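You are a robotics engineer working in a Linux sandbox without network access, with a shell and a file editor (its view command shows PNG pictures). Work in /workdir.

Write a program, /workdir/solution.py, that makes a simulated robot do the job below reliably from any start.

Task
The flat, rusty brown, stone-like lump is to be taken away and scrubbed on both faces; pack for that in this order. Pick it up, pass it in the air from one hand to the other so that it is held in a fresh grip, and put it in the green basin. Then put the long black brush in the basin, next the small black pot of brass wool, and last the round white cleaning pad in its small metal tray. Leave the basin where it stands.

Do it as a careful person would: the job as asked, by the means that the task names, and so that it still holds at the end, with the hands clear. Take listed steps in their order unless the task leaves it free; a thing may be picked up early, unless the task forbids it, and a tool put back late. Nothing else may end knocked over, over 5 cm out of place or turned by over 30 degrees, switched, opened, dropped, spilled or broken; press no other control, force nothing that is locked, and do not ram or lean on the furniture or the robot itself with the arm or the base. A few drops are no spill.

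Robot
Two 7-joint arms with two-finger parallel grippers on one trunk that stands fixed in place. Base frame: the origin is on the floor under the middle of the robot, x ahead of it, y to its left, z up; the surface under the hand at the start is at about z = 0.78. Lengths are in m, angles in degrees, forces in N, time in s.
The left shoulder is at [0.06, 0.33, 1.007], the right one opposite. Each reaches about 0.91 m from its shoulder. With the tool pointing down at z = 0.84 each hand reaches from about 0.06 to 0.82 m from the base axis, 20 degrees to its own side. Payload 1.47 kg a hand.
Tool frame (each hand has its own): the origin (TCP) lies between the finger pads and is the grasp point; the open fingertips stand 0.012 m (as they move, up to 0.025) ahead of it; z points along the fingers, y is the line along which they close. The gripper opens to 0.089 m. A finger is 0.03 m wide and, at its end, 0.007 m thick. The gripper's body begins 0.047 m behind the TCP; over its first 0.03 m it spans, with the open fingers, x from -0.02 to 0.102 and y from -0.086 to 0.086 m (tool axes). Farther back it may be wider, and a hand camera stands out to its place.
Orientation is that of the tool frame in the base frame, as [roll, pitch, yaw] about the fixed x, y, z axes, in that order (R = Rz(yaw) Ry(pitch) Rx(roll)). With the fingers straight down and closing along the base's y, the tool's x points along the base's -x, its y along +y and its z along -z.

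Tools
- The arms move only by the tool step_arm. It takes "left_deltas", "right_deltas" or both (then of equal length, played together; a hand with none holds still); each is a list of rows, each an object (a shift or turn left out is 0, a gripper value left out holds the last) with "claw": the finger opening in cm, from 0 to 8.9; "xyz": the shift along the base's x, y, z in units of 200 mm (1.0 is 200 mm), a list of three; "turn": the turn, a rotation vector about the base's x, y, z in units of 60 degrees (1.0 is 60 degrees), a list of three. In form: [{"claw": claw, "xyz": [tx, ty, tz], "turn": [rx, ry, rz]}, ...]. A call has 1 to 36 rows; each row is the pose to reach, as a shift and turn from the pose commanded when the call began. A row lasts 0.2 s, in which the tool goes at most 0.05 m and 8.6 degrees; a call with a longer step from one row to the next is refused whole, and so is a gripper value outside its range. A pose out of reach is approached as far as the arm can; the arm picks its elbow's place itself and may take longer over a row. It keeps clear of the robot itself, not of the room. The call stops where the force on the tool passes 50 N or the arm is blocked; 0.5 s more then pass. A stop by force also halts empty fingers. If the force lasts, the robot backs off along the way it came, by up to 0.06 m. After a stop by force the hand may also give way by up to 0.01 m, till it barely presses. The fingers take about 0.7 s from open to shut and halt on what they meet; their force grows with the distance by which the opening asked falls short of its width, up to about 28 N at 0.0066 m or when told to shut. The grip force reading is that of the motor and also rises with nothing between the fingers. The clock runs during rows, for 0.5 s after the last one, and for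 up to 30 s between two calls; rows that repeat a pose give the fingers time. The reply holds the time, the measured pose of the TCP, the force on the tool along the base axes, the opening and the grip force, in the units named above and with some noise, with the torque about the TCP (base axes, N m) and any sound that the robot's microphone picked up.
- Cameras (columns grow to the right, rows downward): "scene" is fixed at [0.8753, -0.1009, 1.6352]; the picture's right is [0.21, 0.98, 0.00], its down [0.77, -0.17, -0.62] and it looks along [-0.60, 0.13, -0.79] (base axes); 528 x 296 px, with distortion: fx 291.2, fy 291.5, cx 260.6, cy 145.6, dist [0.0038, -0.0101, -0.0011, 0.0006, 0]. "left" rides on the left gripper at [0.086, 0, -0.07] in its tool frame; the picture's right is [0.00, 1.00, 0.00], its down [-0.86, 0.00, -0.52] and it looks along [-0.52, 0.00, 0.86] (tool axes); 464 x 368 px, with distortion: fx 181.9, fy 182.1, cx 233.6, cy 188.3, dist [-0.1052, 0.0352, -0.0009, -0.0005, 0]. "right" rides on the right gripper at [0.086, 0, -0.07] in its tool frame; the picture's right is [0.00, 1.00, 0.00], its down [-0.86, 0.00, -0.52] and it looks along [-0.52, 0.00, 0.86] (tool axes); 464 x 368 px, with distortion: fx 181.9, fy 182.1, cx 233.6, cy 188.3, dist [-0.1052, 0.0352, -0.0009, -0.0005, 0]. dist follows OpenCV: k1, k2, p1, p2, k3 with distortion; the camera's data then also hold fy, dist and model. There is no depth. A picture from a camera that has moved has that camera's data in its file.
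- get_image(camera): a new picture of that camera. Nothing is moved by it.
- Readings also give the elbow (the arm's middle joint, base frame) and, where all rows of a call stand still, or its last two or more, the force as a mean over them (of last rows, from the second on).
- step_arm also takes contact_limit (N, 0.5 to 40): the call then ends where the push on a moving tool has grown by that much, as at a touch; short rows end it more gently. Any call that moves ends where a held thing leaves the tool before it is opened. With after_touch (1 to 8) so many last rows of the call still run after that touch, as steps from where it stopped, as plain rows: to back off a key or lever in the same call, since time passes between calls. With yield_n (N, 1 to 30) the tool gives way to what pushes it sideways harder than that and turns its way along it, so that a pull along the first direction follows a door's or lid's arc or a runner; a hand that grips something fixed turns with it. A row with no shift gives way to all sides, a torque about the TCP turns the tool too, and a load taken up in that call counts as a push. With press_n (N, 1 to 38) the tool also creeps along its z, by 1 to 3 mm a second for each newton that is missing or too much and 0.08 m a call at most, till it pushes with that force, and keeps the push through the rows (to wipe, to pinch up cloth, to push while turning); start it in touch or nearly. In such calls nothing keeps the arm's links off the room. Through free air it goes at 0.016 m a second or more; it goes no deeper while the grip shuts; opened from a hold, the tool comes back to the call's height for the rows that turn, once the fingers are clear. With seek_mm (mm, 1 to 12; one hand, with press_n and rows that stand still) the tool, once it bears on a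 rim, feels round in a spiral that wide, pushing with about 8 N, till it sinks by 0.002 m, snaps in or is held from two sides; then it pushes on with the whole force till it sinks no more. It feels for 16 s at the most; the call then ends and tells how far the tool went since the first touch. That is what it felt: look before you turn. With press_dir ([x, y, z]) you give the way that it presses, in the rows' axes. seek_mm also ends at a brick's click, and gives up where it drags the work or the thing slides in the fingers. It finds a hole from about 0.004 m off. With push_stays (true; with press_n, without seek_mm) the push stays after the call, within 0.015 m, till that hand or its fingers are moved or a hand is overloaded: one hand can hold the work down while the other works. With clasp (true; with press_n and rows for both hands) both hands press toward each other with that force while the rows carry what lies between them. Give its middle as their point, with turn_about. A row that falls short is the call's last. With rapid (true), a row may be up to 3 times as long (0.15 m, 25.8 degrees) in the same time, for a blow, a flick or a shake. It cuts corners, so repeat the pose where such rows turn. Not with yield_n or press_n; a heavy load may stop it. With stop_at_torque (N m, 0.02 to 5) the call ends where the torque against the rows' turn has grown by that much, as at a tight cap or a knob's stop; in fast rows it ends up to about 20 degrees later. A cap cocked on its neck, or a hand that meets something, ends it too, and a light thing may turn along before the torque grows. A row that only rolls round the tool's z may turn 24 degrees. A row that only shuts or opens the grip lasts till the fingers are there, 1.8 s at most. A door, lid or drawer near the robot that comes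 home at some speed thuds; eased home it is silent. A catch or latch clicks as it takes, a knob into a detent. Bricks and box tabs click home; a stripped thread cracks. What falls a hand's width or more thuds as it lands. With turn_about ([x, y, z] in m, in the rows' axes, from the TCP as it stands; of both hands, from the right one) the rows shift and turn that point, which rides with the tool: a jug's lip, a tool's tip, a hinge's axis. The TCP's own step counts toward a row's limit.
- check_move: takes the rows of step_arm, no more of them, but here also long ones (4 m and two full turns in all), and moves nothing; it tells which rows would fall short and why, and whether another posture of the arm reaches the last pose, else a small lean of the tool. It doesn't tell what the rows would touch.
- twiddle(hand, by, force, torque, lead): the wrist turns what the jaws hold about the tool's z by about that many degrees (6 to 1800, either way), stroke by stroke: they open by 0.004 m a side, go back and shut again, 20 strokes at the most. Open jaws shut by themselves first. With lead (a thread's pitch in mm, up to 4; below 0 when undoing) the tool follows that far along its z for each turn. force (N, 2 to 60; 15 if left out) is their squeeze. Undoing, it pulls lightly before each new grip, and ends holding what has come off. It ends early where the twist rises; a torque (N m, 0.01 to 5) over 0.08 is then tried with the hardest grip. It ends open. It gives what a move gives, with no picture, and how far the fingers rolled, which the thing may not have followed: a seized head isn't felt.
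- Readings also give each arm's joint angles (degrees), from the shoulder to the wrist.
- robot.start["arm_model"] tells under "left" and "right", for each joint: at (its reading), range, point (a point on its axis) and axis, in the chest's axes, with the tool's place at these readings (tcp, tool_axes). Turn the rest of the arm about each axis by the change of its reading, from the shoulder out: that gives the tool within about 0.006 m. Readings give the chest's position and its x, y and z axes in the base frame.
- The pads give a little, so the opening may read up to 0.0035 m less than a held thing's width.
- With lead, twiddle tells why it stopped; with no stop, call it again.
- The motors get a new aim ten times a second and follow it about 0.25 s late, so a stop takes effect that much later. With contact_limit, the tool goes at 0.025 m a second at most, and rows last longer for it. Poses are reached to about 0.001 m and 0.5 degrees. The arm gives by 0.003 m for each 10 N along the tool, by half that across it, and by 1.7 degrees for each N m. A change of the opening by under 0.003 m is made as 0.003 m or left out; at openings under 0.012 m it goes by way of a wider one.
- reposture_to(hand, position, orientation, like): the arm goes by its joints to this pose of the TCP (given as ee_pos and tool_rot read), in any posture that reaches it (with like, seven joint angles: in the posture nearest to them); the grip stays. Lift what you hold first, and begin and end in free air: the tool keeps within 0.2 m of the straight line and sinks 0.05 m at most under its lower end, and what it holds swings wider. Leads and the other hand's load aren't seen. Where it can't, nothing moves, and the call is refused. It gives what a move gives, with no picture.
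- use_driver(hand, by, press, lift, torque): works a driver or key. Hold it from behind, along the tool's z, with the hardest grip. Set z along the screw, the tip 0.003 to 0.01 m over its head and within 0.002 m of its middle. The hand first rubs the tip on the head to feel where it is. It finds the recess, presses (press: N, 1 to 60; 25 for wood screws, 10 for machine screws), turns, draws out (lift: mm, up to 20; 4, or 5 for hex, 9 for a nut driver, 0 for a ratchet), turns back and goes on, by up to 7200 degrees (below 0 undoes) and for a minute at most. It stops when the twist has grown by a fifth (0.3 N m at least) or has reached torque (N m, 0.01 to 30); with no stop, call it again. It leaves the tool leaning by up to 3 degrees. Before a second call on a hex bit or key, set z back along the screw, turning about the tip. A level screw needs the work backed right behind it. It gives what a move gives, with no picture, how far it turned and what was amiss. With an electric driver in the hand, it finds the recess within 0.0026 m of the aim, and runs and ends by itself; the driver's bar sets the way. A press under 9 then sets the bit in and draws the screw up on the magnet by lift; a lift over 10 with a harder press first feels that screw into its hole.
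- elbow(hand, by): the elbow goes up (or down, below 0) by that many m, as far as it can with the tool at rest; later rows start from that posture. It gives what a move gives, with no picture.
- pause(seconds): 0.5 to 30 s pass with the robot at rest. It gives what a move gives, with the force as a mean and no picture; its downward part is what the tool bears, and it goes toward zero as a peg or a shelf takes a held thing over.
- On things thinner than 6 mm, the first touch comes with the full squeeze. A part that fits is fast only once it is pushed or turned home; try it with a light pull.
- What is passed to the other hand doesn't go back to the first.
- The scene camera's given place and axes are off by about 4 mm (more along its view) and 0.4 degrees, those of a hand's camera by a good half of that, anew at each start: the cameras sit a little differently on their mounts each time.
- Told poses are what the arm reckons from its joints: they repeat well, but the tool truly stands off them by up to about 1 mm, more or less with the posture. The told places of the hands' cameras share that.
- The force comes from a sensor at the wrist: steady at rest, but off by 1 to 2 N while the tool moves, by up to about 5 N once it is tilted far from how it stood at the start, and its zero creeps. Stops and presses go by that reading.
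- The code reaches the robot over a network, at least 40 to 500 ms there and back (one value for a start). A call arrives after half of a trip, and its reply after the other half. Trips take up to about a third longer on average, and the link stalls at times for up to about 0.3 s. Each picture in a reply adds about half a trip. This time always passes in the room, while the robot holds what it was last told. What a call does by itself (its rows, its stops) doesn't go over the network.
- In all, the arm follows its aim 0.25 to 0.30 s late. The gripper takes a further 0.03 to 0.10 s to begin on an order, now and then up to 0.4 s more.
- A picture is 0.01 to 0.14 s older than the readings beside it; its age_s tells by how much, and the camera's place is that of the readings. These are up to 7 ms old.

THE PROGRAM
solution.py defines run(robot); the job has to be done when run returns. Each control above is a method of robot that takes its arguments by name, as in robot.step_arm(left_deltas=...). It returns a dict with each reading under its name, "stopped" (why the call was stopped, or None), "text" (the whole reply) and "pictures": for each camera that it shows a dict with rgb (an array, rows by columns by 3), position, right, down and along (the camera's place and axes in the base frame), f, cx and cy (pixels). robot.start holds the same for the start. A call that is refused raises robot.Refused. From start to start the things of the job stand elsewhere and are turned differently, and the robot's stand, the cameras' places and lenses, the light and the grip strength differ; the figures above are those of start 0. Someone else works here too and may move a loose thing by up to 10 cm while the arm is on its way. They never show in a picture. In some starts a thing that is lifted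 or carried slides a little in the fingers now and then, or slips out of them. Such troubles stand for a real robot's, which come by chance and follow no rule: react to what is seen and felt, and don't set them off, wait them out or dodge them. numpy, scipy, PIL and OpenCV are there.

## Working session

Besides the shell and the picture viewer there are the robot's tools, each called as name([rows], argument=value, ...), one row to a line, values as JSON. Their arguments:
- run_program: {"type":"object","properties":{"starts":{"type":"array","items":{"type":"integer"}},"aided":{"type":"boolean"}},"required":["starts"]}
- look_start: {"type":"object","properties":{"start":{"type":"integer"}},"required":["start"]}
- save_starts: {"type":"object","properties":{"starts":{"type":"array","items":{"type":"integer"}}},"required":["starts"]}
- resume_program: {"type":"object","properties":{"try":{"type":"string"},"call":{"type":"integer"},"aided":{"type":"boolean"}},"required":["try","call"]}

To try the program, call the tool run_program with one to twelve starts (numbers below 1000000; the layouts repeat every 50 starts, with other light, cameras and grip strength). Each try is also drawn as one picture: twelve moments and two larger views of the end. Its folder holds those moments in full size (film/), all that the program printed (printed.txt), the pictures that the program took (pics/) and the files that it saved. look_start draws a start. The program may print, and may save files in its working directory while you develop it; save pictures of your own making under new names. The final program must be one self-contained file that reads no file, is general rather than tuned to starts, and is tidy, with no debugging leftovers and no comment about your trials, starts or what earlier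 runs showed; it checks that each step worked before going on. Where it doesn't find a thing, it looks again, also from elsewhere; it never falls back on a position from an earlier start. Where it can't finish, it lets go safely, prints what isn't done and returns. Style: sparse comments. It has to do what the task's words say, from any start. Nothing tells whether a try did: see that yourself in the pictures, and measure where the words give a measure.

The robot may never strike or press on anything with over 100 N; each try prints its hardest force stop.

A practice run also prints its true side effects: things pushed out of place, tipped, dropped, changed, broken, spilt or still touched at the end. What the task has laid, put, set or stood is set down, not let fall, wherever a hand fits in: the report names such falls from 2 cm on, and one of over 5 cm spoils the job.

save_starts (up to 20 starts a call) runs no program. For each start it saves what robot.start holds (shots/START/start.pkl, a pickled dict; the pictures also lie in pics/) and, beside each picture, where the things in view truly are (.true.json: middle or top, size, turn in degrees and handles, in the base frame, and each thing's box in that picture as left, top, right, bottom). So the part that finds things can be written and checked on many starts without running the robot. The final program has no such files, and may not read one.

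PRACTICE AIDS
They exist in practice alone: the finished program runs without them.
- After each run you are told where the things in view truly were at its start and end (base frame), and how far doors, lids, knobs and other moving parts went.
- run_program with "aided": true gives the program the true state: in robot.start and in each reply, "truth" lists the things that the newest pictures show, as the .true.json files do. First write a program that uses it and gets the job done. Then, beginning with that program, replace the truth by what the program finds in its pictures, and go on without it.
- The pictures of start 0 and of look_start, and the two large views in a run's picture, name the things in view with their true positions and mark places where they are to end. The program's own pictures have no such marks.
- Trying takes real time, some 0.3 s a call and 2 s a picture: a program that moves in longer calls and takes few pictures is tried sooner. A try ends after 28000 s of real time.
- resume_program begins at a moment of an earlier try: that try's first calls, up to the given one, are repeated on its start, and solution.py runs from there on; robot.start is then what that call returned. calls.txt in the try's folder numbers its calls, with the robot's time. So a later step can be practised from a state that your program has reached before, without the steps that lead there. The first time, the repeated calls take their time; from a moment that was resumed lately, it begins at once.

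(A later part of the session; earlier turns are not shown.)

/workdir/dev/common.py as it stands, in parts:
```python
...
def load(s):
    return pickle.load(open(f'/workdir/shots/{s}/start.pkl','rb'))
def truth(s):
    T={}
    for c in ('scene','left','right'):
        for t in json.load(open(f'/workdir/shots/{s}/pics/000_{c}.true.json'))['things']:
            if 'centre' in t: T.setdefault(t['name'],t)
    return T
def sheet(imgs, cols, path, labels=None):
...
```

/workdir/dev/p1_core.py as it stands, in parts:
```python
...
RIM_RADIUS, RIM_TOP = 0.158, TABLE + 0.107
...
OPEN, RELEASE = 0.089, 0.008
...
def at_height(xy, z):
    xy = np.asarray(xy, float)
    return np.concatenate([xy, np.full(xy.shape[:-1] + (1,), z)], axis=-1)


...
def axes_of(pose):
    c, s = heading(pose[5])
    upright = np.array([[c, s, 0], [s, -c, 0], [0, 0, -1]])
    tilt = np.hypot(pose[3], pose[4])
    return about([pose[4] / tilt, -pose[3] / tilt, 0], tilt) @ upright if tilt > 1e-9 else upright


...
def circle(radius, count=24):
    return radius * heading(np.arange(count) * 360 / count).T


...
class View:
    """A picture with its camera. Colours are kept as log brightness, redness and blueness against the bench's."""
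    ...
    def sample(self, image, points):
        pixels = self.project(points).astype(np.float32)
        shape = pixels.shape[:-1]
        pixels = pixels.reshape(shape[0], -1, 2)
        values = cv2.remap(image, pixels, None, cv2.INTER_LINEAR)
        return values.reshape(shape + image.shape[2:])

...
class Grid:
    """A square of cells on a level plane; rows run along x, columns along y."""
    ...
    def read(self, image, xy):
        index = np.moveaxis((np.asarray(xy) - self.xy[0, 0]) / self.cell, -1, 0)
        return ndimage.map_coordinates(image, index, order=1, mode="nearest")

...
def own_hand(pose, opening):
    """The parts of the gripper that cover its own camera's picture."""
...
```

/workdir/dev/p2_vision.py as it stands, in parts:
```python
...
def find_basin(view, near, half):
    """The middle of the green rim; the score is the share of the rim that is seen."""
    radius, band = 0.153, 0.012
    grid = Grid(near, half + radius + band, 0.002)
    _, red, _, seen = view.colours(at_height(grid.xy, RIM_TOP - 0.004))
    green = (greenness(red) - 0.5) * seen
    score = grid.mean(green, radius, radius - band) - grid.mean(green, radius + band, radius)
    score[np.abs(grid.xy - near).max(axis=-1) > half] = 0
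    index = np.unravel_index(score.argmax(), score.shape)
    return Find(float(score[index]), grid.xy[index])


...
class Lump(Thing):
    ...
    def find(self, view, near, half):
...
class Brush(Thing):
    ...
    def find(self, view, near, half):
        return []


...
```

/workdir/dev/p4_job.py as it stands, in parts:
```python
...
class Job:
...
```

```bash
    radius, height, width, opening, tips = 0.034, 0.03, 0.0675, 0.086, 0.013
    widths = 0.062, 0.072
    spot = np.array([0.0, 0.047])

    def find(self, view, near, half):
        return []


class Pad(Thing):
    name = "cleaning pad"
    radius, height, width, opening, tips = 0.028, 0.013, 0.0555, 0.07, 0.002
    widths = 0.05, 0.06
    spot = np.array([-0.066, 0.014])

    def find(self, view, near, half):
        return []
E
cat > p3_motion.py <<'E'


# ---------------------------------------------------------------- moving

class Failure(Exception):
    """A step that could not be done."""


class Dropped(Failure):
    """The held thing has left the fingers."""


@dataclass
class Load:
    """What a hand holds: its body in the tool frame, and the pose at which it would lie flat at this angle."""
    thing: Thing
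    width: float
    body: np.ndarray
    pose: np.ndarray
    angle: float


def eased(count):
    """Shares of the way for rows that start and stop softly, none longer than 1 / count."""
    rows = np.arange(1, int(np.ceil(count)) + 4)
    steps = np.minimum(np.minimum(rows / 2, (rows[::-1] - 0.5) / 2.5), 1)
    return np.r_[np.cumsum(steps) / steps.sum(), 1]


class Hand:
    FOLDED, STRETCHED = 0.13, 0.635

    def __init__(self, rig, side):
        self.rig, self.side = rig, side
        self.outward = 1 if side == "left" else -1
        self.shoulder = np.array([0.06, 0.33 * self.outward, 1.007])
        self.yaw = 0.0
        self.load = None
        first = View(rig.reading["pictures"][side], hidden=own_hand(self.pose, OPEN))
        self.tint = first.tint
        self.offset = camera_offset([(first, self.pose)])

    @property
    def pose(self):
        reading = self.rig.reading
        axes = Rotation.from_euler("xyz", reading[self.side + "_tool_rot"], degrees=True).as_matrix()
        return pose_of(reading[self.side + "_ee_pos"], axes, self.yaw)

    @property
    def width(self):
        return self.rig.reading[self.side + "_gripper_width"]

    def facing(self, xy):
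        return bearing(xy[:2] - self.shoulder[:2])

    def stretch(self, pose):
        """Distance from the shoulder to the wrist joint."""
        along = axes_of(pose)[:, 2]
        arm = pose[:3] - 0.269 * along - self.shoulder
        return np.hypot(np.linalg.norm(arm - (arm @ along) * along) - 0.076, arm @ along)

    def reaches(self, pose):
        return self.FOLDED <= self.stretch(pose) <= self.STRETCHED

    def within_reach(self, pose):
        outward = np.r_[heading(self.facing(pose)), 0] * (0.005 if self.stretch(pose) < self.FOLDED else -0.005)
        nearby = (shifted(pose, k * outward) for k in range(60))
        return next((option for option in nearby if self.reaches(option)), pose)

    def step(self, rows, **options):
        self.rig.reading = self.rig.robot.step_arm(**{self.side + "_deltas": rows}, **options)
        return self.rig.reading["stopped"]

    def move(self, goal, touch=None):
        """Goes straight to a pose. Returns whether it got there without meeting anything."""
        for _ in range(4):
            stopped = self.glide(goal, touch)
            self.check_load()
            if not stopped or "left the tool" not in stopped:
                return not stopped
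        return False

    def glide(self, goal, touch):
        change = goal - self.pose
        stride, swing = (0.005, 2.0) if touch else (0.025, 5.0) if self.load else (0.04, 6.0)
        count = max(np.linalg.norm(change[:3]) / stride, (np.hypot(change[3], change[4]) + abs(change[5])) / swing)
        parts = max(1, int(np.ceil(count / 24)))
        for left in range(parts, 0, -1):
            start = self.pose
            back = axes_of(start).T
            poses = start + np.outer(eased(count / parts), (goal - start) / left)
            rows = [{"xyz": ((pose[:3] - start[:3]) / 0.2).tolist(),
                     "turn": (Rotation.from_matrix(axes_of(pose) @ back).as_rotvec(degrees=True) / 60).tolist()}
                    for pose in poses]
            stopped = self.step(rows, **({"contact_limit": touch} if touch else {}))
            self.yaw = start[5] + (poses[-1][5] - start[5]) / (2 if stopped else 1)
            if stopped:
                return stopped
        return None

    def go(self, goal):
        """A move through free air."""
        if not self.move(goal) or np.linalg.norm(self.pose[:3] - goal[:3]) > 0.02:
            raise Failure(f"the {self.side} hand could not get to {np.round(goal[:3], 2).tolist()}")

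    def rise(self):
        height = SAFE_HEIGHT + (0.03 if self.load and isinstance(self.load.thing, Lump) else 0)
        if self.pose[2] < height - 0.005:
            self.go(self.within_reach(raised(self.pose, height)))

    def travel(self, goal):
        self.rise()
        self.go(self.within_reach(goal))

    def check_load(self):
        if self.load and self.width < 0.4 * self.load.width:
            name, self.load = self.load.thing.name, None
            raise Dropped(f"the {name} slipped from the {self.side} hand")

    def open_to(self, opening):
        self.load = None
        if abs(self.width - opening) > 0.0015:
            self.step([{"claw": round(100 * min(opening, OPEN), 2)}])

    def squeeze(self, thing):
        self.step([{"claw": 0}])
        self.step([{}])
        return thing.widths[0] < self.width < thing.widths[1]

    def look(self, hidden=()):
        picture = self.rig.robot.get_image(camera=self.side)["pictures"][self.side]
        return View(picture, axes_of(self.pose) @ self.offset, self.tint, [*own_hand(self.pose, self.width), *hidden])

    def resting_pose(self):
        point = np.array([0.32, 0.47 * self.outward, 1.1])
        return make_pose(point, self.facing(point))

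    def park(self):
        if np.linalg.norm(self.pose[:3] - self.resting_pose()[:3]) > 0.02:
            self.travel(self.resting_pose())

    def unfold(self):
        """Takes a posture with the elbow up and every joint near the middle of its range."""
        for point in ([0.32, 0.47, 1.1], [0.4, 0.28, 1.1], [0.45, 0.4, 1.15]):
            point = np.array(point) * [1, self.outward, 1]
            yaw = self.facing(point)
            try:
                self.rig.reading = self.rig.robot.reposture_to(
                    hand=self.side, position=point.tolist(), orientation=[180.0, 0.0, float(yaw)],
                    like=[float(-self.outward * yaw), -30.0, 0.0, 125.0, 0.0, 85.0, 0.0])
            except self.rig.robot.Refused:
                continue
            self.yaw = yaw
            return
        raise Failure(f"the {self.side} arm could not take its working posture")
E
cat > p4_job.py <<'E'


# ---------------------------------------------------------------- the job

@dataclass
class Grip:
    hand: Hand
    pose: np.ndarray
    find: Find


class Job:
    def __init__(self, robot):
        self.robot, self.reading = robot, robot.start
        self.left, self.right = Hand(self, "left"), Hand(self, "right")
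        self.scene_tint = View(robot.start["pictures"]["scene"]).tint
        self.basin = None
        self.floor = Grid([0, 0], 0.13, 0.002)
        self.contents = np.zeros(self.floor.xy.shape[:2], bool)
        self.passed = False
        self.to_do = [Lump(), Brush(), Pot(), Pad()]

    def work(self):
        self.right.unfold()
        self.left.unfold()
        self.locate_basin()
        while self.to_do:
            self.pack(self.to_do[0])
            self.to_do.pop(0)
        self.left.park()
        self.right.park()

    def pack(self, thing):
        last_seen = None
        for _ in range(6):
            hand = self.pick(thing, last_seen)
            try:
                self.lift(hand)
                if isinstance(thing, Lump) and hand is self.right:
                    hand = self.pass_over(thing)
                if np.hypot(*hand.load.pose[3:5]) > 15:
                    last_seen = self.bring_nearer(hand)
                    continue
                last_seen = self.put_in_basin(hand)
                if self.lies_in_basin(thing, last_seen):
                    return
            except Dropped as slip:
                print(f"{slip}; fetching it again")
                last_seen = self.after_drop()
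        raise Failure(f"the {thing.name} would not stay in the hand")

    def use(self, hand):
        (self.right if hand is self.left else self.left).park()
        return hand

    def level(self, xy):
        return FLOOR if np.linalg.norm(xy - self.basin) < RIM_RADIUS else TABLE

    # -- looking

    def scene(self):
        return View(self.robot.get_image(camera="scene")["pictures"]["scene"], tint=self.scene_tint)

    def survey(self, xy, height=0.34):
        """A view from high up, with the camera looking down on this place."""
        hand = self.use(self.left if xy[1] > -0.05 else self.right)
        yaw = hand.facing(np.asarray(xy))
        pose = make_pose([*xy, TABLE + height], yaw, 22 * heading(yaw))
        hand.travel(shifted(pose, -axes_of(pose) @ CAMERA))
        return hand.look()

    def locate_basin(self):
        views = (self.scene, lambda: self.survey([0.4, 0.12]), lambda: self.survey([0.45, -0.15]))
        for take in views:
            find = find_basin(take(), np.array([0.45, 0.0]), 0.35)
            if find.score > 0.5:
                self.basin = find.xy
                self.study_basin(self.use(self.left))
                return
        raise Failure("the green basin is not in sight")

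    def study_basin(self, hand, yaw=None):
        """Looks into the basin from above, for its place and for what lies in it."""
        for _ in range(3):
            yaw = hand.facing(self.basin) if yaw is None else yaw
            pose = make_pose([*(self.basin - 0.02 * heading(yaw)), TABLE + 0.24], yaw)
            if hand.load:
                pose[3:5] = spin(yaw - hand.load.pose[5]) @ hand.load.pose[3:5]
            hand.travel(pose)
            held = [placed(hand.load.body * 1.25, hand.pose)] if hand.load else []
            view = hand.look(held)
            find = find_basin(view, self.basin, 0.13)
            if find.score < 0.3:
                find = find_basin(self.scene(), self.basin, 0.2)
            if find.score < 0.3:
                break
            moved, self.basin = np.linalg.norm(find.xy - self.basin), find.xy
            if moved < 0.03:
                taken, seen = clutter(view, Grid(self.basin, 0.13, 0.002), self.basin)
                self.contents = np.where(seen, taken, self.contents) & (self.floor.radii(0.13) < 0.115)
                return
        raise Failure("the green basin is not where it was")

    def sightings(self, thing, last_seen):
        """Places where the thing may be, likeliest first, from one viewpoint after the other."""
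        if last_seen is not None:
            view = self.survey(last_seen, 0.3)
            yield from ((find, view) for find in thing.find(view, last_seen, 0.3) if find.score > 0.4)
        for least in (0.5, 0.2):
            for xy in thing.viewpoints:
                view = self.survey(xy) if xy else self.scene()
                finds = thing.find(view, np.array([0.58, -0.05]), 0.42)
                yield from ((find, view) for find in finds if find.score > least)

    def recognise(self, thing, view, near, half):
        finds = [find for find in thing.find(view, near, half) if find.score > thing.sure]
        return max(finds, key=lambda find: find.score, default=None)

    # -- picking

    def hands_for(self, thing):
        if not isinstance(thing, Lump):
            return [(self.left, 0.0), (self.right, 0.25)]
        return [(self.left, 0.0), (self.right, 3.0)] if self.passed else [(self.right, 0.0)]

    def grip_pose(self, thing, find, xy, yaw, pitch):
        """The pose with the fingertips low beside the thing, leaning by pitch about the line along which they close."""
        pose = make_pose([0, 0, 0], yaw, pitch * heading(yaw))
        tip = tip_reach(thing.width)
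        anchor = placed(np.array([-0.015 * np.clip(pitch / 45, -1, 1), 0, tip]), pose)
        lowest = placed(box([-0.015, 0.015], [0], [tip]), pose)[:, 2].min()
        return shifted(pose, [*(xy - anchor[:2]), self.level(find.xy) + thing.tip_height(find) - lowest])

    def plan_grip(self, thing, find, view, present=None):
        """The grip that is within reach, keeps clear of the basin and leaves the fingers most room."""
        level = self.level(find.xy)
        grid = Grid(find.xy, 0.16, 0.002)
        taken, seen = clutter(view, grid, self.basin, [thing.body(find, level, 0.004)])
        ground = Ground(grid, taken & seen)
        shape = np.vstack([finger_points(thing.opening), body_points(thing.opening)])
        options = []
        for hand, hand_cost in self.hands_for(thing):
            facing = hand.facing(find.xy)
            for xy, yaw, grip_cost in thing.grips(find):
                yaw = facing + wrap(yaw - facing)
                cost = hand_cost + grip_cost + 0.1 * abs(yaw - facing) / 90 + 2 * ramp(abs(yaw - facing), 95, 165)
                if present:
                    cost += 0.15 * ramp(abs(yaw - present.pose[5]), 0, 20) + 0.5 * (hand is not present.hand)
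                options += [(cost + 0.4 * (pitch != 0) + abs(pitch) / 30, hand, xy, yaw, pitch)
                            for pitch in (0, -8, 8, -15, 15, *range(20, 61, 5))]
        best, least = None, 12.0
        for cost, hand, xy, yaw, pitch in sorted(options, key=lambda option: option[0]):
            if cost >= least:
                break
            pose = self.grip_pose(thing, find, xy, yaw, pitch)
            if not hand.reaches(pose):
                continue
            points = placed(shape, pose)
            gap = basin_gap(points, self.basin, level == FLOOR).min()
            column = np.linalg.norm(points[:, :2] - hand.shoulder[:2], axis=1).min()
            cost += 1.5 * ramp(ground.clearance(points), 0.008, -0.012) + 10 * ramp(gap, 0.005, -0.02)
            cost += 3 * ramp(column, 0.11, 0.07)
            if cost < least:
                best, least = Grip(hand, pose, find), cost
        return best

    def pick(self, thing, last_seen):
        tries = 0
        for find, view in self.sightings(thing, last_seen):
            grip = self.plan_grip(thing, find, view)
            while grip and tries < 14:
                tries += 1
                grip = self.look_closely(thing, grip)
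                if grip and self.close_on(thing, grip):
                    return grip.hand
        raise Failure(f"the {thing.name} could not be " + ("picked up" if tries else "found"))

    def hover(self, grip):
        return grip.hand.within_reach(raised(backed(grip.pose, 0.1), SAFE_HEIGHT))

    def look_closely(self, thing, grip):
        """Hovers over the thing until the picture from there confirms the grip."""
        for _ in range(4):
            hand = self.use(grip.hand)
            hand.travel(self.hover(grip))
            view = hand.look()
            find = self.recognise(thing, view, grip.find.xy, 0.14)
            former, grip = grip, find and self.plan_grip(thing, find, view, grip)
            if not grip or (grip.hand is hand and np.linalg.norm(find.xy - former.find.xy) < 0.03):
                break
        return grip

    def close_on(self, thing, grip):
        hand = self.use(grip.hand)
        hand.open_to(thing.opening)
        hand.travel(self.hover(grip))
        if not hand.move(shifted(grip.pose, 0.04 * UP), touch=5):
            return False
        find = self.recognise(thing, hand.look(), grip.find.xy, 0.03)
        if not find:
            return False
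        turn = wrap(find.angle - grip.find.angle)
        if np.linalg.norm(find.xy - grip.find.xy) > 0.007 or abs(turn) > 8 or find.flipped != grip.find.flipped:
            return False
        pose = shifted(turned(grip.pose, turn, grip.find.xy), [*(find.xy - grip.find.xy), 0])
        hand.go(shifted(pose, 0.03 * UP))
        hand.move(pose, touch=4)
        if hand.pose[2] < pose[2] + 0.003 and hand.squeeze(thing):
            level = self.level(find.xy)
            hand.load = Load(thing, hand.width, in_tool(thing.body(find, level), hand.pose), hand.pose, find.angle)
            self.origin = find
            return True
        hand.open_to(thing.opening)
        hand.go(shifted(hand.pose, 0.03 * UP))
        return False

    def lift(self, hand):
        hand.go(shifted(hand.pose, 0.03 * UP))
        hand.rise()

    def after_drop(self):
        """Opens the hand that lost its load, and tells where it was."""
        hand = min((self.left, self.right), key=lambda hand: hand.width)
        where = hand.pose[:2]
        self.reading = self.robot.pause(seconds=1.5)
        hand.open_to(OPEN)
        self.part_hands()
        return where

    # -- passing the lump

    def part_hands(self):
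        """Draws level hands back from each other and stands them upright."""
        level = [hand for hand in (self.right, self.left) if np.hypot(*hand.pose[3:5]) > 65]
        for hand in level:
            hand.open_to(OPEN)
            hand.go(backed(hand.pose, 0.1))
        for hand in level:
            hand.go(make_pose([*hand.pose[:2], TABLE + 0.22], hand.facing(hand.pose)))

    def taking_pose(self, lump, centre, axes, giver):
        """The other hand's pose: opposite the giver, with the fingers across the free one of the two jaw lines."""
        tool = axes_of(giver)
        middle, way = min((lump.jaw_line(squeeze) for squeeze in lump.SQUEEZES),
                          key=lambda line: abs(axes @ line[1] @ tool[:, 1]))
        side = -np.sign(axes[:, 2] @ tool[:, 2])
        along, tips = side * axes[:, 2], lump.WIDEST + (0.012 if side > 0 else -0.015)
        point = centre + axes @ (middle + tips * UP) - tip_reach(lump.width) * along
        poses = [pose_of(point, np.column_stack([np.cross(sign * axes @ way, along), sign * axes @ way, along]))
                 for sign in (1, -1)]
        return min(poses, key=lambda pose: abs(pose[5] + 20))

    def pass_over(self, lump):
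        giver, taker = self.right, self.left
        point = np.r_[self.basin + [-0.02, -0.32], TABLE + 0.185]
        centre, axes = lump.frame(self.origin, self.level(self.origin.xy))
        centre, axes = in_tool(centre, giver.load.pose), axes_of(giver.load.pose).T @ axes

        def meeting(yaw):
            offer = make_pose(point, yaw, [0, 100])
            return offer, self.taking_pose(lump, placed(centre, offer), axes_of(offer) @ axes, offer)

        offer, goal = min((meeting(yaw) for yaw in range(-40, 81, 4)),
                          key=lambda pair: max(abs(pair[0][5] - 20), abs(pair[1][5] + 20)))
        giver.travel(make_pose(point, giver.pose[5]))
        giver.go(offer)
        taker.open_to(OPEN)
        taker.travel(make_pose(backed(goal, 0.16)[:3] + 0.03 * UP, goal[5]))
        taker.go(backed(goal, 0.16))
        frame = placed(centre, giver.pose), axes_of(giver.pose) @ axes
        for _ in range(4):
            for distance in (0.09, 0.042):
                taker.go(backed(goal, distance))
                giver.check_load()
                views = [giver.look(), taker.look(finger_hulls(giver.pose, giver.width, 0.001))]
                *frame, agreement = lump.fit_held(views, *frame, axes_of(giver.pose))
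                goal = self.taking_pose(lump, *frame, giver.pose)
            taker.go(backed(goal, 0.042))
            giver.check_load()
            if agreement > 0.7 and taker.move(goal, touch=3) and taker.squeeze(lump):
                break
            taker.open_to(OPEN)
            taker.go(backed(taker.pose, 0.04))
        else:
            giver.check_load()
            raise Failure("the left hand could not take hold of the lump")
        giver.check_load()
        taker.load = Load(lump, taker.width, in_tool(lump.corners(*frame), taker.pose), make_pose([0, 0, 0]), 0.0)
        giver.open_to(OPEN)
        giver.go(backed(giver.pose, 0.13))
        taker.check_load()
        self.passed = True
        taker.go(make_pose(backed(taker.pose, 0.03)[:3] + 0.02 * UP, taker.pose[5]))
        giver.go(make_pose(giver.pose[:3] + [0, -0.03, 0.04], giver.facing(giver.pose)))
        return self.use(taker)

    # -- putting down

    def plan_place(self, hand, ground, places, wish, in_basin):
        """The pose, at one of these places, where the load and the hand have most room for the least of wish's cost."""
        load, level = hand.load, FLOOR if in_basin else TABLE
        opening = min(OPEN, load.width + RELEASE)
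        shape = np.vstack([finger_points(opening), body_points(opening)])
        facing = hand.facing(places.mean(axis=0))
        best, least = None, np.inf
        for yaw in facing + np.arange(-150, 151, 10):
            turn = yaw - load.pose[5]
            pose = make_pose([0, 0, 0], yaw, spin(turn) @ load.pose[3:5])
            body, tips = placed(load.body, pose), placed(finger_points(load.width), pose)
            shift = at_height(places - body[:, :2].mean(axis=0), level - min(body[:, 2].min(), tips[:, 2].min()))
            points = np.vstack([body, placed(shape, pose)]) + shift[:, None]
            room = np.minimum(ground.clearance(points), basin_gap(points, self.basin, in_basin).min(axis=-1))
            cost = 12 * ramp(room, 0.009, -0.03) + 2 * ramp(abs(yaw - facing), 100, 165) + wish(load.angle + turn, yaw)
            for k in np.argsort(cost):
                if cost[k] >= least:
                    break
                if hand.reaches(shifted(pose, shift[k])):
                    best, least = (shifted(pose, shift[k]), places[k]), cost[k]
        if not best:
            raise Failure(f"there is no place for the {load.thing.name} within reach")
        return best

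    def plan_in_basin(self, hand):
        thing = hand.load.thing
        places = Grid([0, 0], 0.076, 0.004).xy.reshape(-1, 2)
        places = places[np.linalg.norm(places, axis=1) < 0.077]

        def wish(angle, _):
            askew = 0 if thing.spot_angle is None else abs(wrap(2 * (angle - thing.spot_angle))) / 2
            return np.linalg.norm(places - thing.spot, axis=1) / 0.04 + askew / 30

        return self.plan_place(hand, Ground(Grid(self.basin, 0.13, 0.002), self.contents), self.basin + places, wish, True)

    def set_down(self, hand, pose):
        """Lowers the load till it touches and lets go, unless it touches too high up."""
        load = hand.load
        hand.travel(raised(pose, max(SAFE_HEIGHT, min(hand.pose[2], TABLE + 0.18))))
        for _ in range(2):
            touched = not hand.move(shifted(pose, 0.045 * UP), touch=5) or \
                not hand.move(shifted(pose, -0.008 * UP), touch=load.thing.touch)
            if touched and hand.pose[2] < pose[2] + 0.016:
                hand.open_to(hand.width + RELEASE)
                hand.go(shifted(hand.pose, 0.04 * UP))
                hand.rise()
                return True
        hand.rise()
        return False

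    def put_in_basin(self, hand):
        for _ in range(4):
            self.study_basin(hand, self.plan_in_basin(hand)[0][5])
            pose, place = self.plan_in_basin(hand)
            if self.set_down(hand, pose):
                self.study_basin(hand, pose[5])
                return place
        raise Failure(f"the {hand.load.thing.name} could not be set down in the basin")

    def lies_in_basin(self, thing, place):
        near = np.linalg.norm(self.basin + self.floor.xy - place, axis=-1) < 0.02
        return self.contents[near].mean() > 0.2

    def bring_nearer(self, hand):
        """Lays a thing that only a leaning hand could reach on a free part of the bench, for an upright grip."""
        origin = hand.load.pose[:2]
        for _ in range(3):
            middle = np.array([0.56, origin[1] / 2 - 0.08])
            pose = turned(hand.load.pose, hand.facing(middle) - hand.load.pose[5], origin)
            hand.travel(make_pose([*(middle - 0.08 * heading(pose[5])), TABLE + 0.27], pose[5], pose[3:5]))
            view = hand.look([placed(hand.load.body * 1.25, hand.pose)])
            grid = Grid(middle, 0.36, 0.003)
            taken, seen = clutter(view, grid, self.basin)
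            places = Grid(middle, 0.24, 0.012).xy.reshape(-1, 2)
            places = places[[any(each.reaches(make_pose([*xy, TABLE + 0.14])) for each in (self.left, self.right))
                             and xy[0] > self.basin[0] - 0.05 for xy in places]]
            pose, place = self.plan_place(hand, Ground(grid, taken | ~seen), places,
                                          lambda _, yaw: np.linalg.norm(places - origin, axis=1), False)
            if self.set_down(hand, pose):
                return place
        raise Failure(f"the {hand.load.thing.name} could not be brought nearer")

    def give_up(self):
        for hand in (self.left, self.right):
            if hand.load:
                hand.travel(raised(hand.pose, hand.pose[2]))


def run(robot):
    job = Job(robot)
    try:
        job.work()
        print("All four things are in the basin.")
    except (Failure, robot.Refused) as failure:
        print(f"Stopped: {failure}. Not in the basin: {', '.join(thing.name for thing in job.to_do) or 'nothing'}.")
        job.give_up()
E
python - <<'E'
s=open('/workdir/dev/p1_core.py').read()
s=s.replace('''OPEN = 0.089
''','''SAFE_HEIGHT = TABLE + 0.155
OPEN, RELEASE = 0.089, 0.008
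CAMERA = np.array([0.086, 0.0, -0.07])
''')
open('/workdir/dev/p1_core.py','w').write(s)
s=open('/workdir/dev/p2_vision.py').read()
s=s.replace('''    touch = 4.0
    spot_angle = None
''','''    touch, sure = 4.0, 0.6
    spot_angle = None
    viewpoints = [0.66, 0.06], [0.42, -0.2], [0.8, 0.15], None, [0.65, -0.25], [0.4, 0.3]
''').replace('''    widths = 0.076, 0.0865
''','''    widths = 0.076, 0.0865
    viewpoints = None, [0.38, -0.2], [0.6, 0.0], [0.55, -0.35], [0.35, 0.1]
''')
open('/workdir/dev/p2_vision.py','w').write(s)
E
cat > wrap.py <<'E'


# ================= development wrapper =================
import sys as _sys, pickle as _pickle, traceback as _tb, time as _time
_run = run
_REC = []; _TRUTH = {}; _LAST = {}
_NAMES = {'Lump': 'rusty scrap iron lump', 'Brush': 'flux brush', 'Pot': 'brass wool tip cleaner', 'Pad': 'alcohol pad'}
def _r(x, n=3): return np.round(np.asarray(x, float), n).tolist()
class _Proxy:
    def __init__(s, robot): s.r = robot; s.start = robot.start; s.Refused = robot.Refused; s.n = 0; s.t = 0
    def __getattr__(s, name):
        def call(**k):
            s.n += 1
            r = getattr(s.r, name)(**k)
            s.t = r.get('time', s.t)
            if name == 'get_image':
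                _LAST['pic'] = r['pictures'][k['camera']]; _LAST['cam'] = k['camera']
                _LAST['truth'] = {t['name']: t for t in r.get('truth', []) if 'centre' in t}
                _TRUTH.update(_LAST['truth'])
            return r
        return call
def _wrap(cls, name, after=None, before=None):
    f = getattr(cls, name)
    def g(*a, **k):
        if before: before(*a, **k)
        r = f(*a, **k)
        if after: after(r, *a, **k)
        return r
    setattr(cls, name, g)
def _caller(skip=()):
    return [f.name for f in _tb.extract_stack() if f.name not in ('g', '_caller', '_seen', '<lambda>', 'look', 'scene')][-1]
def _seen(view, obj, *a):
    view.id = len(_REC); view.truth = _LAST['truth']; job = _LAST['job']
    _REC.append(dict(view=dict(view.__dict__, rgb=view.rgb.astype('u1'), clear=view.clear.astype('u1')), cam=_LAST['cam'], by=_caller(), thing=type(job.to_do[0]).__name__ if job.to_do else None,
                     known=dict(_TRUTH), left=job.left.pose, right=job.right.pose, widths=(job.left.width, job.right.width), basin=job.basin, call=job.robot.n))
    print(f'  pic {view.id} {_LAST["cam"]} {_REC[-1]["by"]} call {job.robot.n}')
def _moved(r, h, goal, touch=None):
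    R = h.rig.reading; e = h.pose - goal
    print(f'  [{h.rig.robot.n} {R["time"]:.0f}s] {h.side[0]} {_r(goal[:3])} {_r(goal[3:],0)} {"T" if touch else ""} err {_r(e[:3]*1000,1)} {np.abs(e[3:]).max():.1f} w {h.width} q {_r(R[h.side+"_joint angles"],0)} F {R[h.side+"_contact_force"]} {r or ""}')
def _found(r, thing, view, near, half):
    t = view.truth.get(_NAMES[type(thing).__name__])
    for f in r[:3]:
        print(f'  find {thing.name} pic {view.id} score {f.score:.2f} {_r(f.xy)} ang {f.angle:.0f} flip {f.flipped}', t and f'ERR {_r((f.xy-t["centre"][:2])*1000,1)} yaw {wrap(f.angle-t["yaw"]):.1f} tilt {t["tilt"]}')
    if not r: print(f'  find {thing.name} pic {view.id} none', t and t['centre'])
def _true_find(thing, view, near, half):
    t = view.truth.get(_NAMES[type(thing).__name__])
    if not t or np.abs(np.array(t['centre'][:2]) - near).max() > half: return []
    return [Find(1.0, np.array(t['centre'][:2]), t['yaw'] if isinstance(thing, Brush) else 0.0)]
def run(robot):
    out = _sys.stdout; _sys.stdout = open('log.txt', 'w'); t0 = _time.process_time()
    for cls in (Lump, Brush, Pot, Pad):
        if cls.__name__ in _USE_TRUTH: cls.find = _true_find
        _wrap(cls, 'find', _found)
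    _wrap(Job, '__init__', lambda r, job, robot: (_LAST.update(job=job), print('offsets', _r(job.left.offset*1000,1), _r(job.right.offset*1000,1), 'tints', _r(job.left.tint), _r(job.right.tint), _r(job.scene_tint))))
    _wrap(Hand, 'look', _seen); _wrap(Job, 'scene', _seen); _wrap(Hand, 'glide', _moved)
    _wrap(Hand, 'squeeze', lambda r, h, t: print('  squeeze', h.side, h.width, h.rig.reading[h.side+'_gripper_force'], h.rig.reading[h.side+'_contact_force'], r))
    _wrap(Hand, 'unfold', lambda r, h: print('  unfold', h.side, _r(h.pose), h.rig.reading[h.side+'_joint angles']))
    _wrap(Job, 'plan_grip', lambda r, *a: print('  grip', r and (r.hand.side, _r(r.pose[:3]), _r(r.pose[3:],0))))
    _wrap(Job, 'plan_place', lambda r, job, hand, ground, *a: print('  place', _r(r[0][:3]), _r(r[0][3:],0), 'rel', _r(r[1]-job.basin), 'room', _r(ground.clearance(np.vstack([placed(hand.load.body, r[0]), placed(finger_points(min(OPEN,hand.load.width+RELEASE)), r[0])])))))
    _wrap(Job, 'study_basin', lambda r, job, *a: print('  basin', _r(job.basin), 'basin' in _TRUTH and _r((job.basin-_TRUTH['basin']['centre'][:2])*1000,1), 'taken cm2', job.contents.sum()*0.04))
    def held(r, lump, views, centre, axes, tool):
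        t = views[-1].truth.get(_NAMES['Lump'])
        print('  held: shift', _r((r[0]-centre)@tool*1000,1), 'turn', _r(Rotation.from_matrix(r[1]@axes.T).as_rotvec(degrees=True)@tool,1), 'agree %.2f' % r[2], t and ('ERR', _r((r[0]-t['centre'])@tool*1000,1), t['tilt'], round(np.degrees(np.arccos(r[1][2,2])))))
    _wrap(Lump, 'fit_held', held)
    for name in ('pack', 'pick', 'close_on', 'pass_over', 'put_in_basin', 'bring_nearer', 'after_drop', 'give_up'):
        _wrap(Job, name, before=lambda job, *a, name=name: print(name.upper(), job.to_do and job.to_do[0].name))
    try: _run(_Proxy(robot))
    except Exception: _tb.print_exc(file=_sys.stdout)
    finally:
        _pickle.dump(_REC, open('rec.pkl', 'wb')); print('cpu %.0f s' % (_time.process_time()-t0), 'pics', len(_REC), 'calls', _LAST['job'].robot.n)
        _sys.stdout.close(); _sys.stdout = out
        L = open('log.txt').read().splitlines()
        print('\n'.join(l[:200] for l in L[1:] if l[0] != ' ' and not l.split()[0].isupper())[-600:])
E
cat > build.py <<'E'
import sys
s=''.join(open(f'/workdir/dev/{p}.py').read() for p in ('p1_core','p2_vision','p3_motion','p4_job'))
open('/workdir/dev/prog.py','w').write(s)
if 'final' not in sys.argv: s+=open('/workdir/dev/wrap.py').read()+f'_USE_TRUTH = {sys.argv[1:]}\n'
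open('/workdir/solution.py','w').write(s)
E
python build.py Brush Pot Pad; cat > t1.py <<'E'
from common import *; from prog import *
import time
class R: pass
for s in range(0,50,4):
    r=R(); r.start=load(s); j=Job(r); T=truth(s); v=View(r.start['pictures']['scene'])
    t=time.time(); b=find_basin(v,np.array([.45,0]),.35); t1=time.time(); L=Lump().find(v,np.array([.58,-.05]),.42); t2=time.time()
    l=T['rusty scrap iron lump']
    print(s,round(b.score,2),((b.xy-T['basin']['centre'][:2])*1000).round(),[(round(f.score,2),((f.xy-l['centre'][:2])*1000).round(),round(wrap(f.angle-l['yaw'])),f.flipped) for f in L],round(t1-t,2),round(t2-t1,2))
    j.basin=b.xy
    if L: t=time.time(); g=j.plan_grip(Lump(),L[0],v); print('   ',g.pose.round(3),round(time.time()-t,2))
E
python t1.py
```

```text
0 0.56 [0. 2.] [(0.88, array([6., 1.]), 2, False)] 0.14 0.25
    [  0.316  -0.211   0.799   0.     -0.    -10.03 ] 0.02
4 0.47 [-4.  2.] [(0.91, array([ 5., -0.]), -1, False)] 0.09 0.23
    [ 0.373 -0.125  0.799  0.     0.    42.085] 0.01
8 0.5 [-14.  16.] [(0.93, array([-5.,  7.]), -1, False), (0.38, array([190., 236.]), -24, True)] 0.09 0.48
    [ 0.312 -0.237  0.799  0.     0.    23.627] 0.01
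12 0.45 [-16.  -6.] [(0.86, array([-5., -7.]), -1, False), (0.31, array([-153., -351.]), 91, True)] 0.08 0.59
    [ 0.354 -0.143  0.799  0.     0.    26.848] 0.01
16 0.52 [-10.   2.] [(0.92, array([-5., -5.]), -2, False), (0.49, array([214., 166.]), 82, True)] 0.09 0.49
    [  0.285  -0.188   0.799  -0.      0.    106.947] 0.01
20 0.47 [-20.  12.] [(0.89, array([-13.,  -0.]), 2, False)] 0.09 0.26
    [ 0.244 -0.074  0.799  0.     0.    29.14 ] 0.01
24 0.43 [-24. -12.] [(0.88, array([-10., -10.]), -2, False)] 0.1 0.29
    [  0.362  -0.335   0.799   0.     -0.    -88.501] 0.01
28 0.52 [-6.  0.] [(0.9, array([ 3., -2.]), -3, False)] 0.08 0.29
    [ 0.419 -0.212  0.799  0.     0.    58.746] 0.01
32 0.51 [-8.  8.] [(0.84, array([1., 4.]), 0, False), (0.48, array([210.,  99.]), -117, True)] 0.08 0.48
    [  0.347  -0.109   0.799   0.     -0.    -44.222] 0.01
36 0.51 [-12. -10.] [(0.89, array([ -4., -11.]), 0, False)] 0.08 0.28
    [ 0.411 -0.377  0.799  0.     0.    70.473] 0.01
40 0.51 [-2.  0.] [(0.86, array([ 8., -4.]), 1, False)] 0.08 0.28
    [ 0.314 -0.093  0.799  0.     0.    72.57 ] 0.01
44 0.46 [ 0. -4.] [(0.79, array([-7., -9.]), -1, False), (0.43, array([-159., -387.]), 124, False)] 0.09 0.54
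    [  0.419  -0.099   0.799   0.     -0.    -46.118] 0.01
48 0.52 [-26.  -2.] [(0.88, array([-17.,  -5.]), 0, False), (0.42, array([227., 167.]), -49, True)] 0.08 0.44
    [ 0.252 -0.244  0.799  0.     0.    53.848] 0.01
```

```bash
cd /workdir/dev; cat > t2.py <<'E'
from common import *; from prog import *
class R: pass
ims=[]
for s in range(0,48,4):
    r=R(); r.start=load(s); j=Job(r); T=truth(s); c=np.array(T['basin']['centre'][:2])
    for cam in ('scene','left'):
        v=View(r.start['pictures'][cam]) if cam=='scene' else View(r.start['pictures'][cam],axes_of(j.left.pose)@j.left.offset,hidden=own_hand(j.left.pose,OPEN))
        g=Grid(c,0.2,0.0016); P=at_height(g.xy,RIM_TOP-0.004); im=(v.sample(v.rgb,P)*(0.5+0.5*v.sample(v.clear,P))[...,None]).astype('u1')
        for p in circle(0.153/0.0016,36)+125: im[int(p[0]),int(p[1])]=(255,0,0)
        b=find_basin(v,c,.1); ims.append(im); print(s,cam,round(b.score,2),((b.xy-c)*1000).round(),end=' | ')
    print()
sheet(ims,6,'../view/a.png')
E
python t2.py
```

```text
0 scene 0.56 [0. 2.] | 0 left 0.53 [6. 0.] | 
4 scene 0.47 [-4.  2.] | 4 left 0.57 [-6.  0.] | 
8 scene 0.5 [-14.  16.] | 8 left 0.57 [-6. -2.] | 
12 scene 0.45 [-16.  -6.] | 12 left 0.57 [-4.  0.] | 
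16 scene 0.52 [-10.   2.] | 16 left 0.57 [-6. -2.] | 
20 scene 0.47 [-20.  12.] | 20 left 0.58 [-4. -2.] | 
24 scene 0.43 [-24. -12.] | 24 left 0.57 [-6. -2.] | 
28 scene 0.52 [-6.  0.] | 28 left 0.56 [-4.  0.] | 
32 scene 0.51 [-8.  8.] | 32 left 0.57 [-6.  0.] | 
36 scene 0.51 [-12. -10.] | 36 left 0.57 [-6.  0.] | 
40 scene 0.51 [-2.  0.] | 40 left 0.57 [ 6. -2.] | 
44 scene 0.46 [ 0. -4.] | 44 left 0.55 [-4. -2.] | 
```

View /workdir/view/a.png

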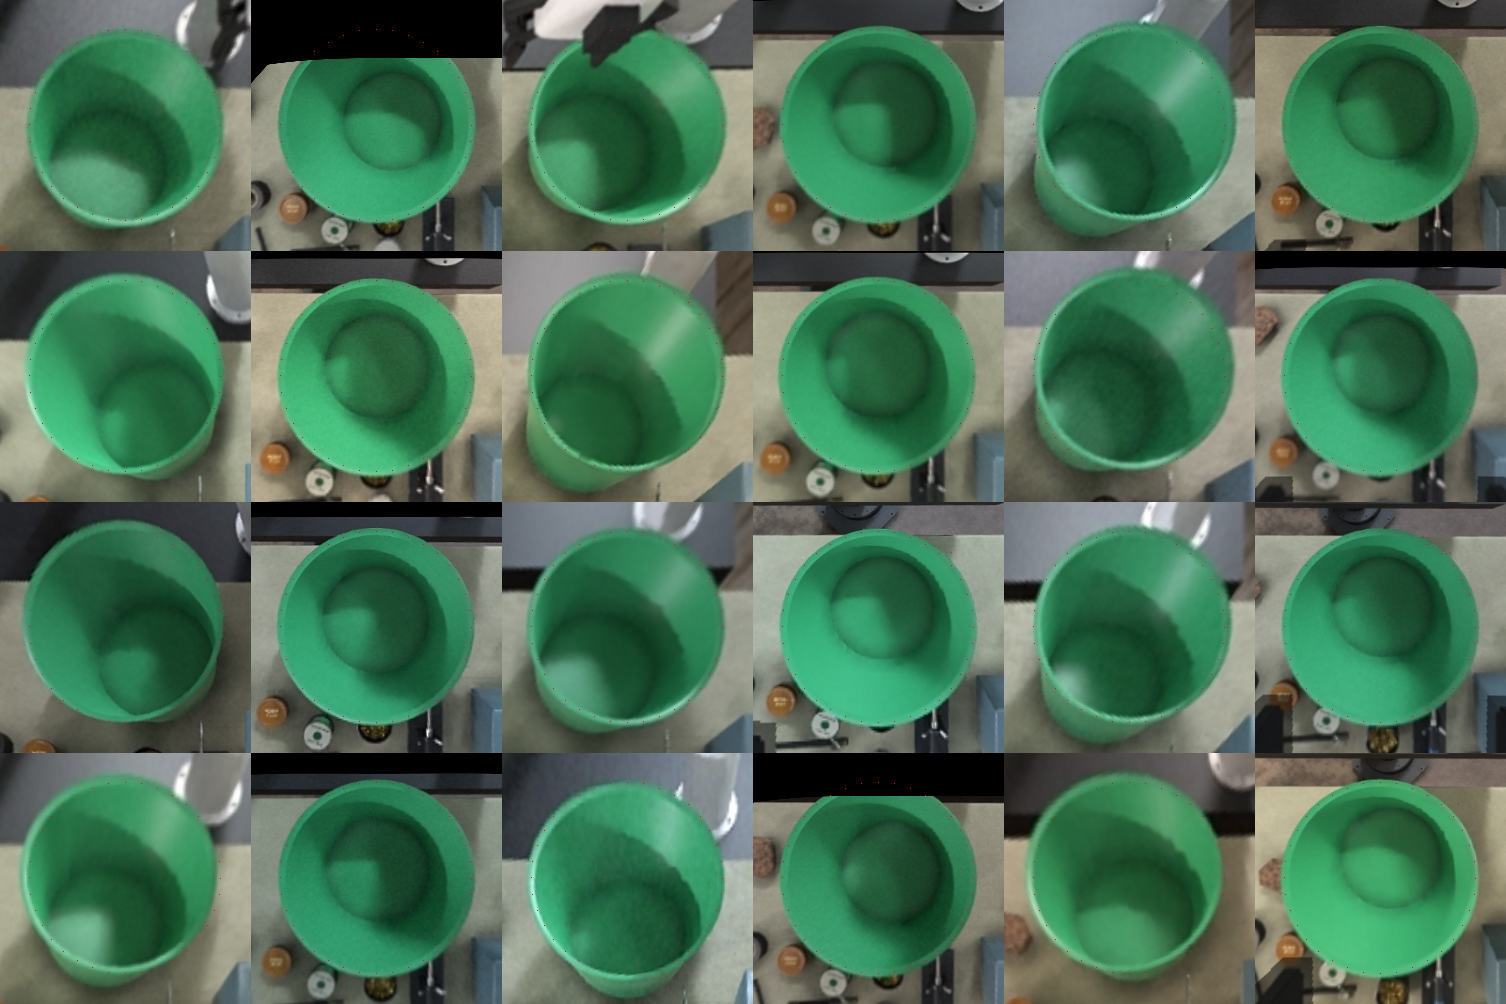

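```bash
cd /workdir/dev; sed -i 's/radius, band = 0.153, 0.012/radius, band = RIM_RADIUS, 0.012/' p2_vision.py; sed -i 's/if find.score > 0.5:\n                self.basin/XX/' p4_job.py; python - <<'E'
s=open('/workdir/dev/p4_job.py').read()
s=s.replace('''            if find.score > 0.5:
                self.basin''','''            if find.score > 0.3:
                self.basin''')
open('/workdir/dev/p4_job.py','w').write(s)
E
python build.py Brush Pot Pad; python t2.py
```

```text
0 scene 0.8 [6. 0.] | 0 left 0.66 [0. 0.] | 
4 scene 0.68 [ 0. -2.] | 4 left 0.85 [0. 0.] | 
8 scene 0.65 [-8. 12.] | 8 left 0.87 [0. 0.] | 
12 scene 0.64 [-4.  0.] | 12 left 0.86 [ 2. -2.] | 
16 scene 0.7 [-6. -2.] | 16 left 0.85 [-2. -4.] | 
20 scene 0.65 [-14.   8.] | 20 left 0.86 [ 2. -2.] | 
24 scene 0.59 [-6.  0.] | 24 left 0.87 [-2. -2.] | 
28 scene 0.67 [ 0. -4.] | 28 left 0.86 [2. 0.] | 
32 scene 0.65 [-4.  4.] | 32 left 0.87 [0. 0.] | 
36 scene 0.69 [ -6. -12.] | 36 left 0.85 [0. 0.] | 
40 scene 0.67 [ 4. -2.] | 40 left 0.72 [ 2. -2.] | 
44 scene 0.64 [-10.  -8.] | 44 left 0.84 [0. 0.] | 
```

run_program(starts=[3], aided=true)

```text
start 3: the program ran to its end; ended at 406 s after 183 calls; force stops 0; side effects: none; picture: runs/011_start3/film.png
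truly, at the start (base frame, m): rusty scrap iron lump middle [0.295, -0.236, 0.792], turned 25.0 degrees; basin top [0.34, 0.13, 0.784], turned 90.0 degrees; flux brush middle [0.62, -0.015, 0.789], turned 94.0 degrees; brass wool tip cleaner middle [0.54, 0.13, 0.795], turned 90.0 degrees; alcohol pad middle [0.642, 0.141, 0.787], turned -15.0 degrees; basin middle [0.34, 0.13, 0.833], turned 90.0 degrees; soldering iron middle [0.573, 0.23, 0.825], turned -180.0 degrees; insulating tape middle [0.5, -0.165, 0.789], turned 90.0 degrees; lid middle [0.52, -0.07, 0.798], turned 90.0 degrees; solder reel middle [0.566, 0.028, 0.794], turned 70.0 degrees; rosin tin middle [0.52, -0.07, 0.79], turned 90.0 degrees; soldering iron stand middle [0.58, 0.23, 0.807], turned 90.0 degrees; soldering station middle [0.544, 0.38, 0.83], turned 90.0 degrees; tube neck board middle [0.535, -0.281, 0.789], turned 90.0 degrees
truly, at the end (base frame, m): rusty scrap iron lump middle [0.361, 0.121, 0.796], turned 134.0 degrees; basin top [0.34, 0.13, 0.784], turned 90.0 degrees; flux brush middle [0.62, -0.015, 0.789], turned 94.0 degrees; brass wool tip cleaner middle [0.54, 0.13, 0.795], turned 90.0 degrees; alcohol pad middle [0.642, 0.141, 0.787], turned -15.0 degrees; basin middle [0.34, 0.13, 0.833], turned 90.0 degrees; cross screwdriver middle [0.23, -0.45, 0.795], turned 90.0 degrees; solder reel middle [0.566, 0.028, 0.794], turned 70.0 degrees; soldering iron middle [0.573, 0.23, 0.825], turned -180.0 degrees; lid middle [0.52, -0.07, 0.798], turned 90.0 degrees; soldering iron stand middle [0.58, 0.23, 0.807], turned 90.0 degrees; rosin tin middle [0.52, -0.07, 0.79], turned 90.0 degrees; soldering station middle [0.544, 0.38, 0.83], turned 90.0 degrees; anode cap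 middle [0.545, -0.445, 0.787], turned 90.0 degrees; tube neck board middle [0.535, -0.281, 0.789], turned 90.0 degrees; soldering station switch middle [0.611, 0.344, 0.814], turned to -12.0 degrees (shut -12.0, open 12.0)
truly, parts that move: temperature dial turns from 0 (shut) to 270 (open) degrees: 0 at the start, 0 to 0 on the way, 0 at the end; soldering station switch turns from -12 (shut) to 12 (open) degrees: -12 at the start, -12 to -12 on the way, -12 at the end
the rusty lump slipped from the left hand; fetching it again
Stopped: the rusty lump could not be picked up. Not in the basin: rusty lump, black brush, pot of brass wool, cleaning pad.
cpu 18 s pics 52 calls 183
```

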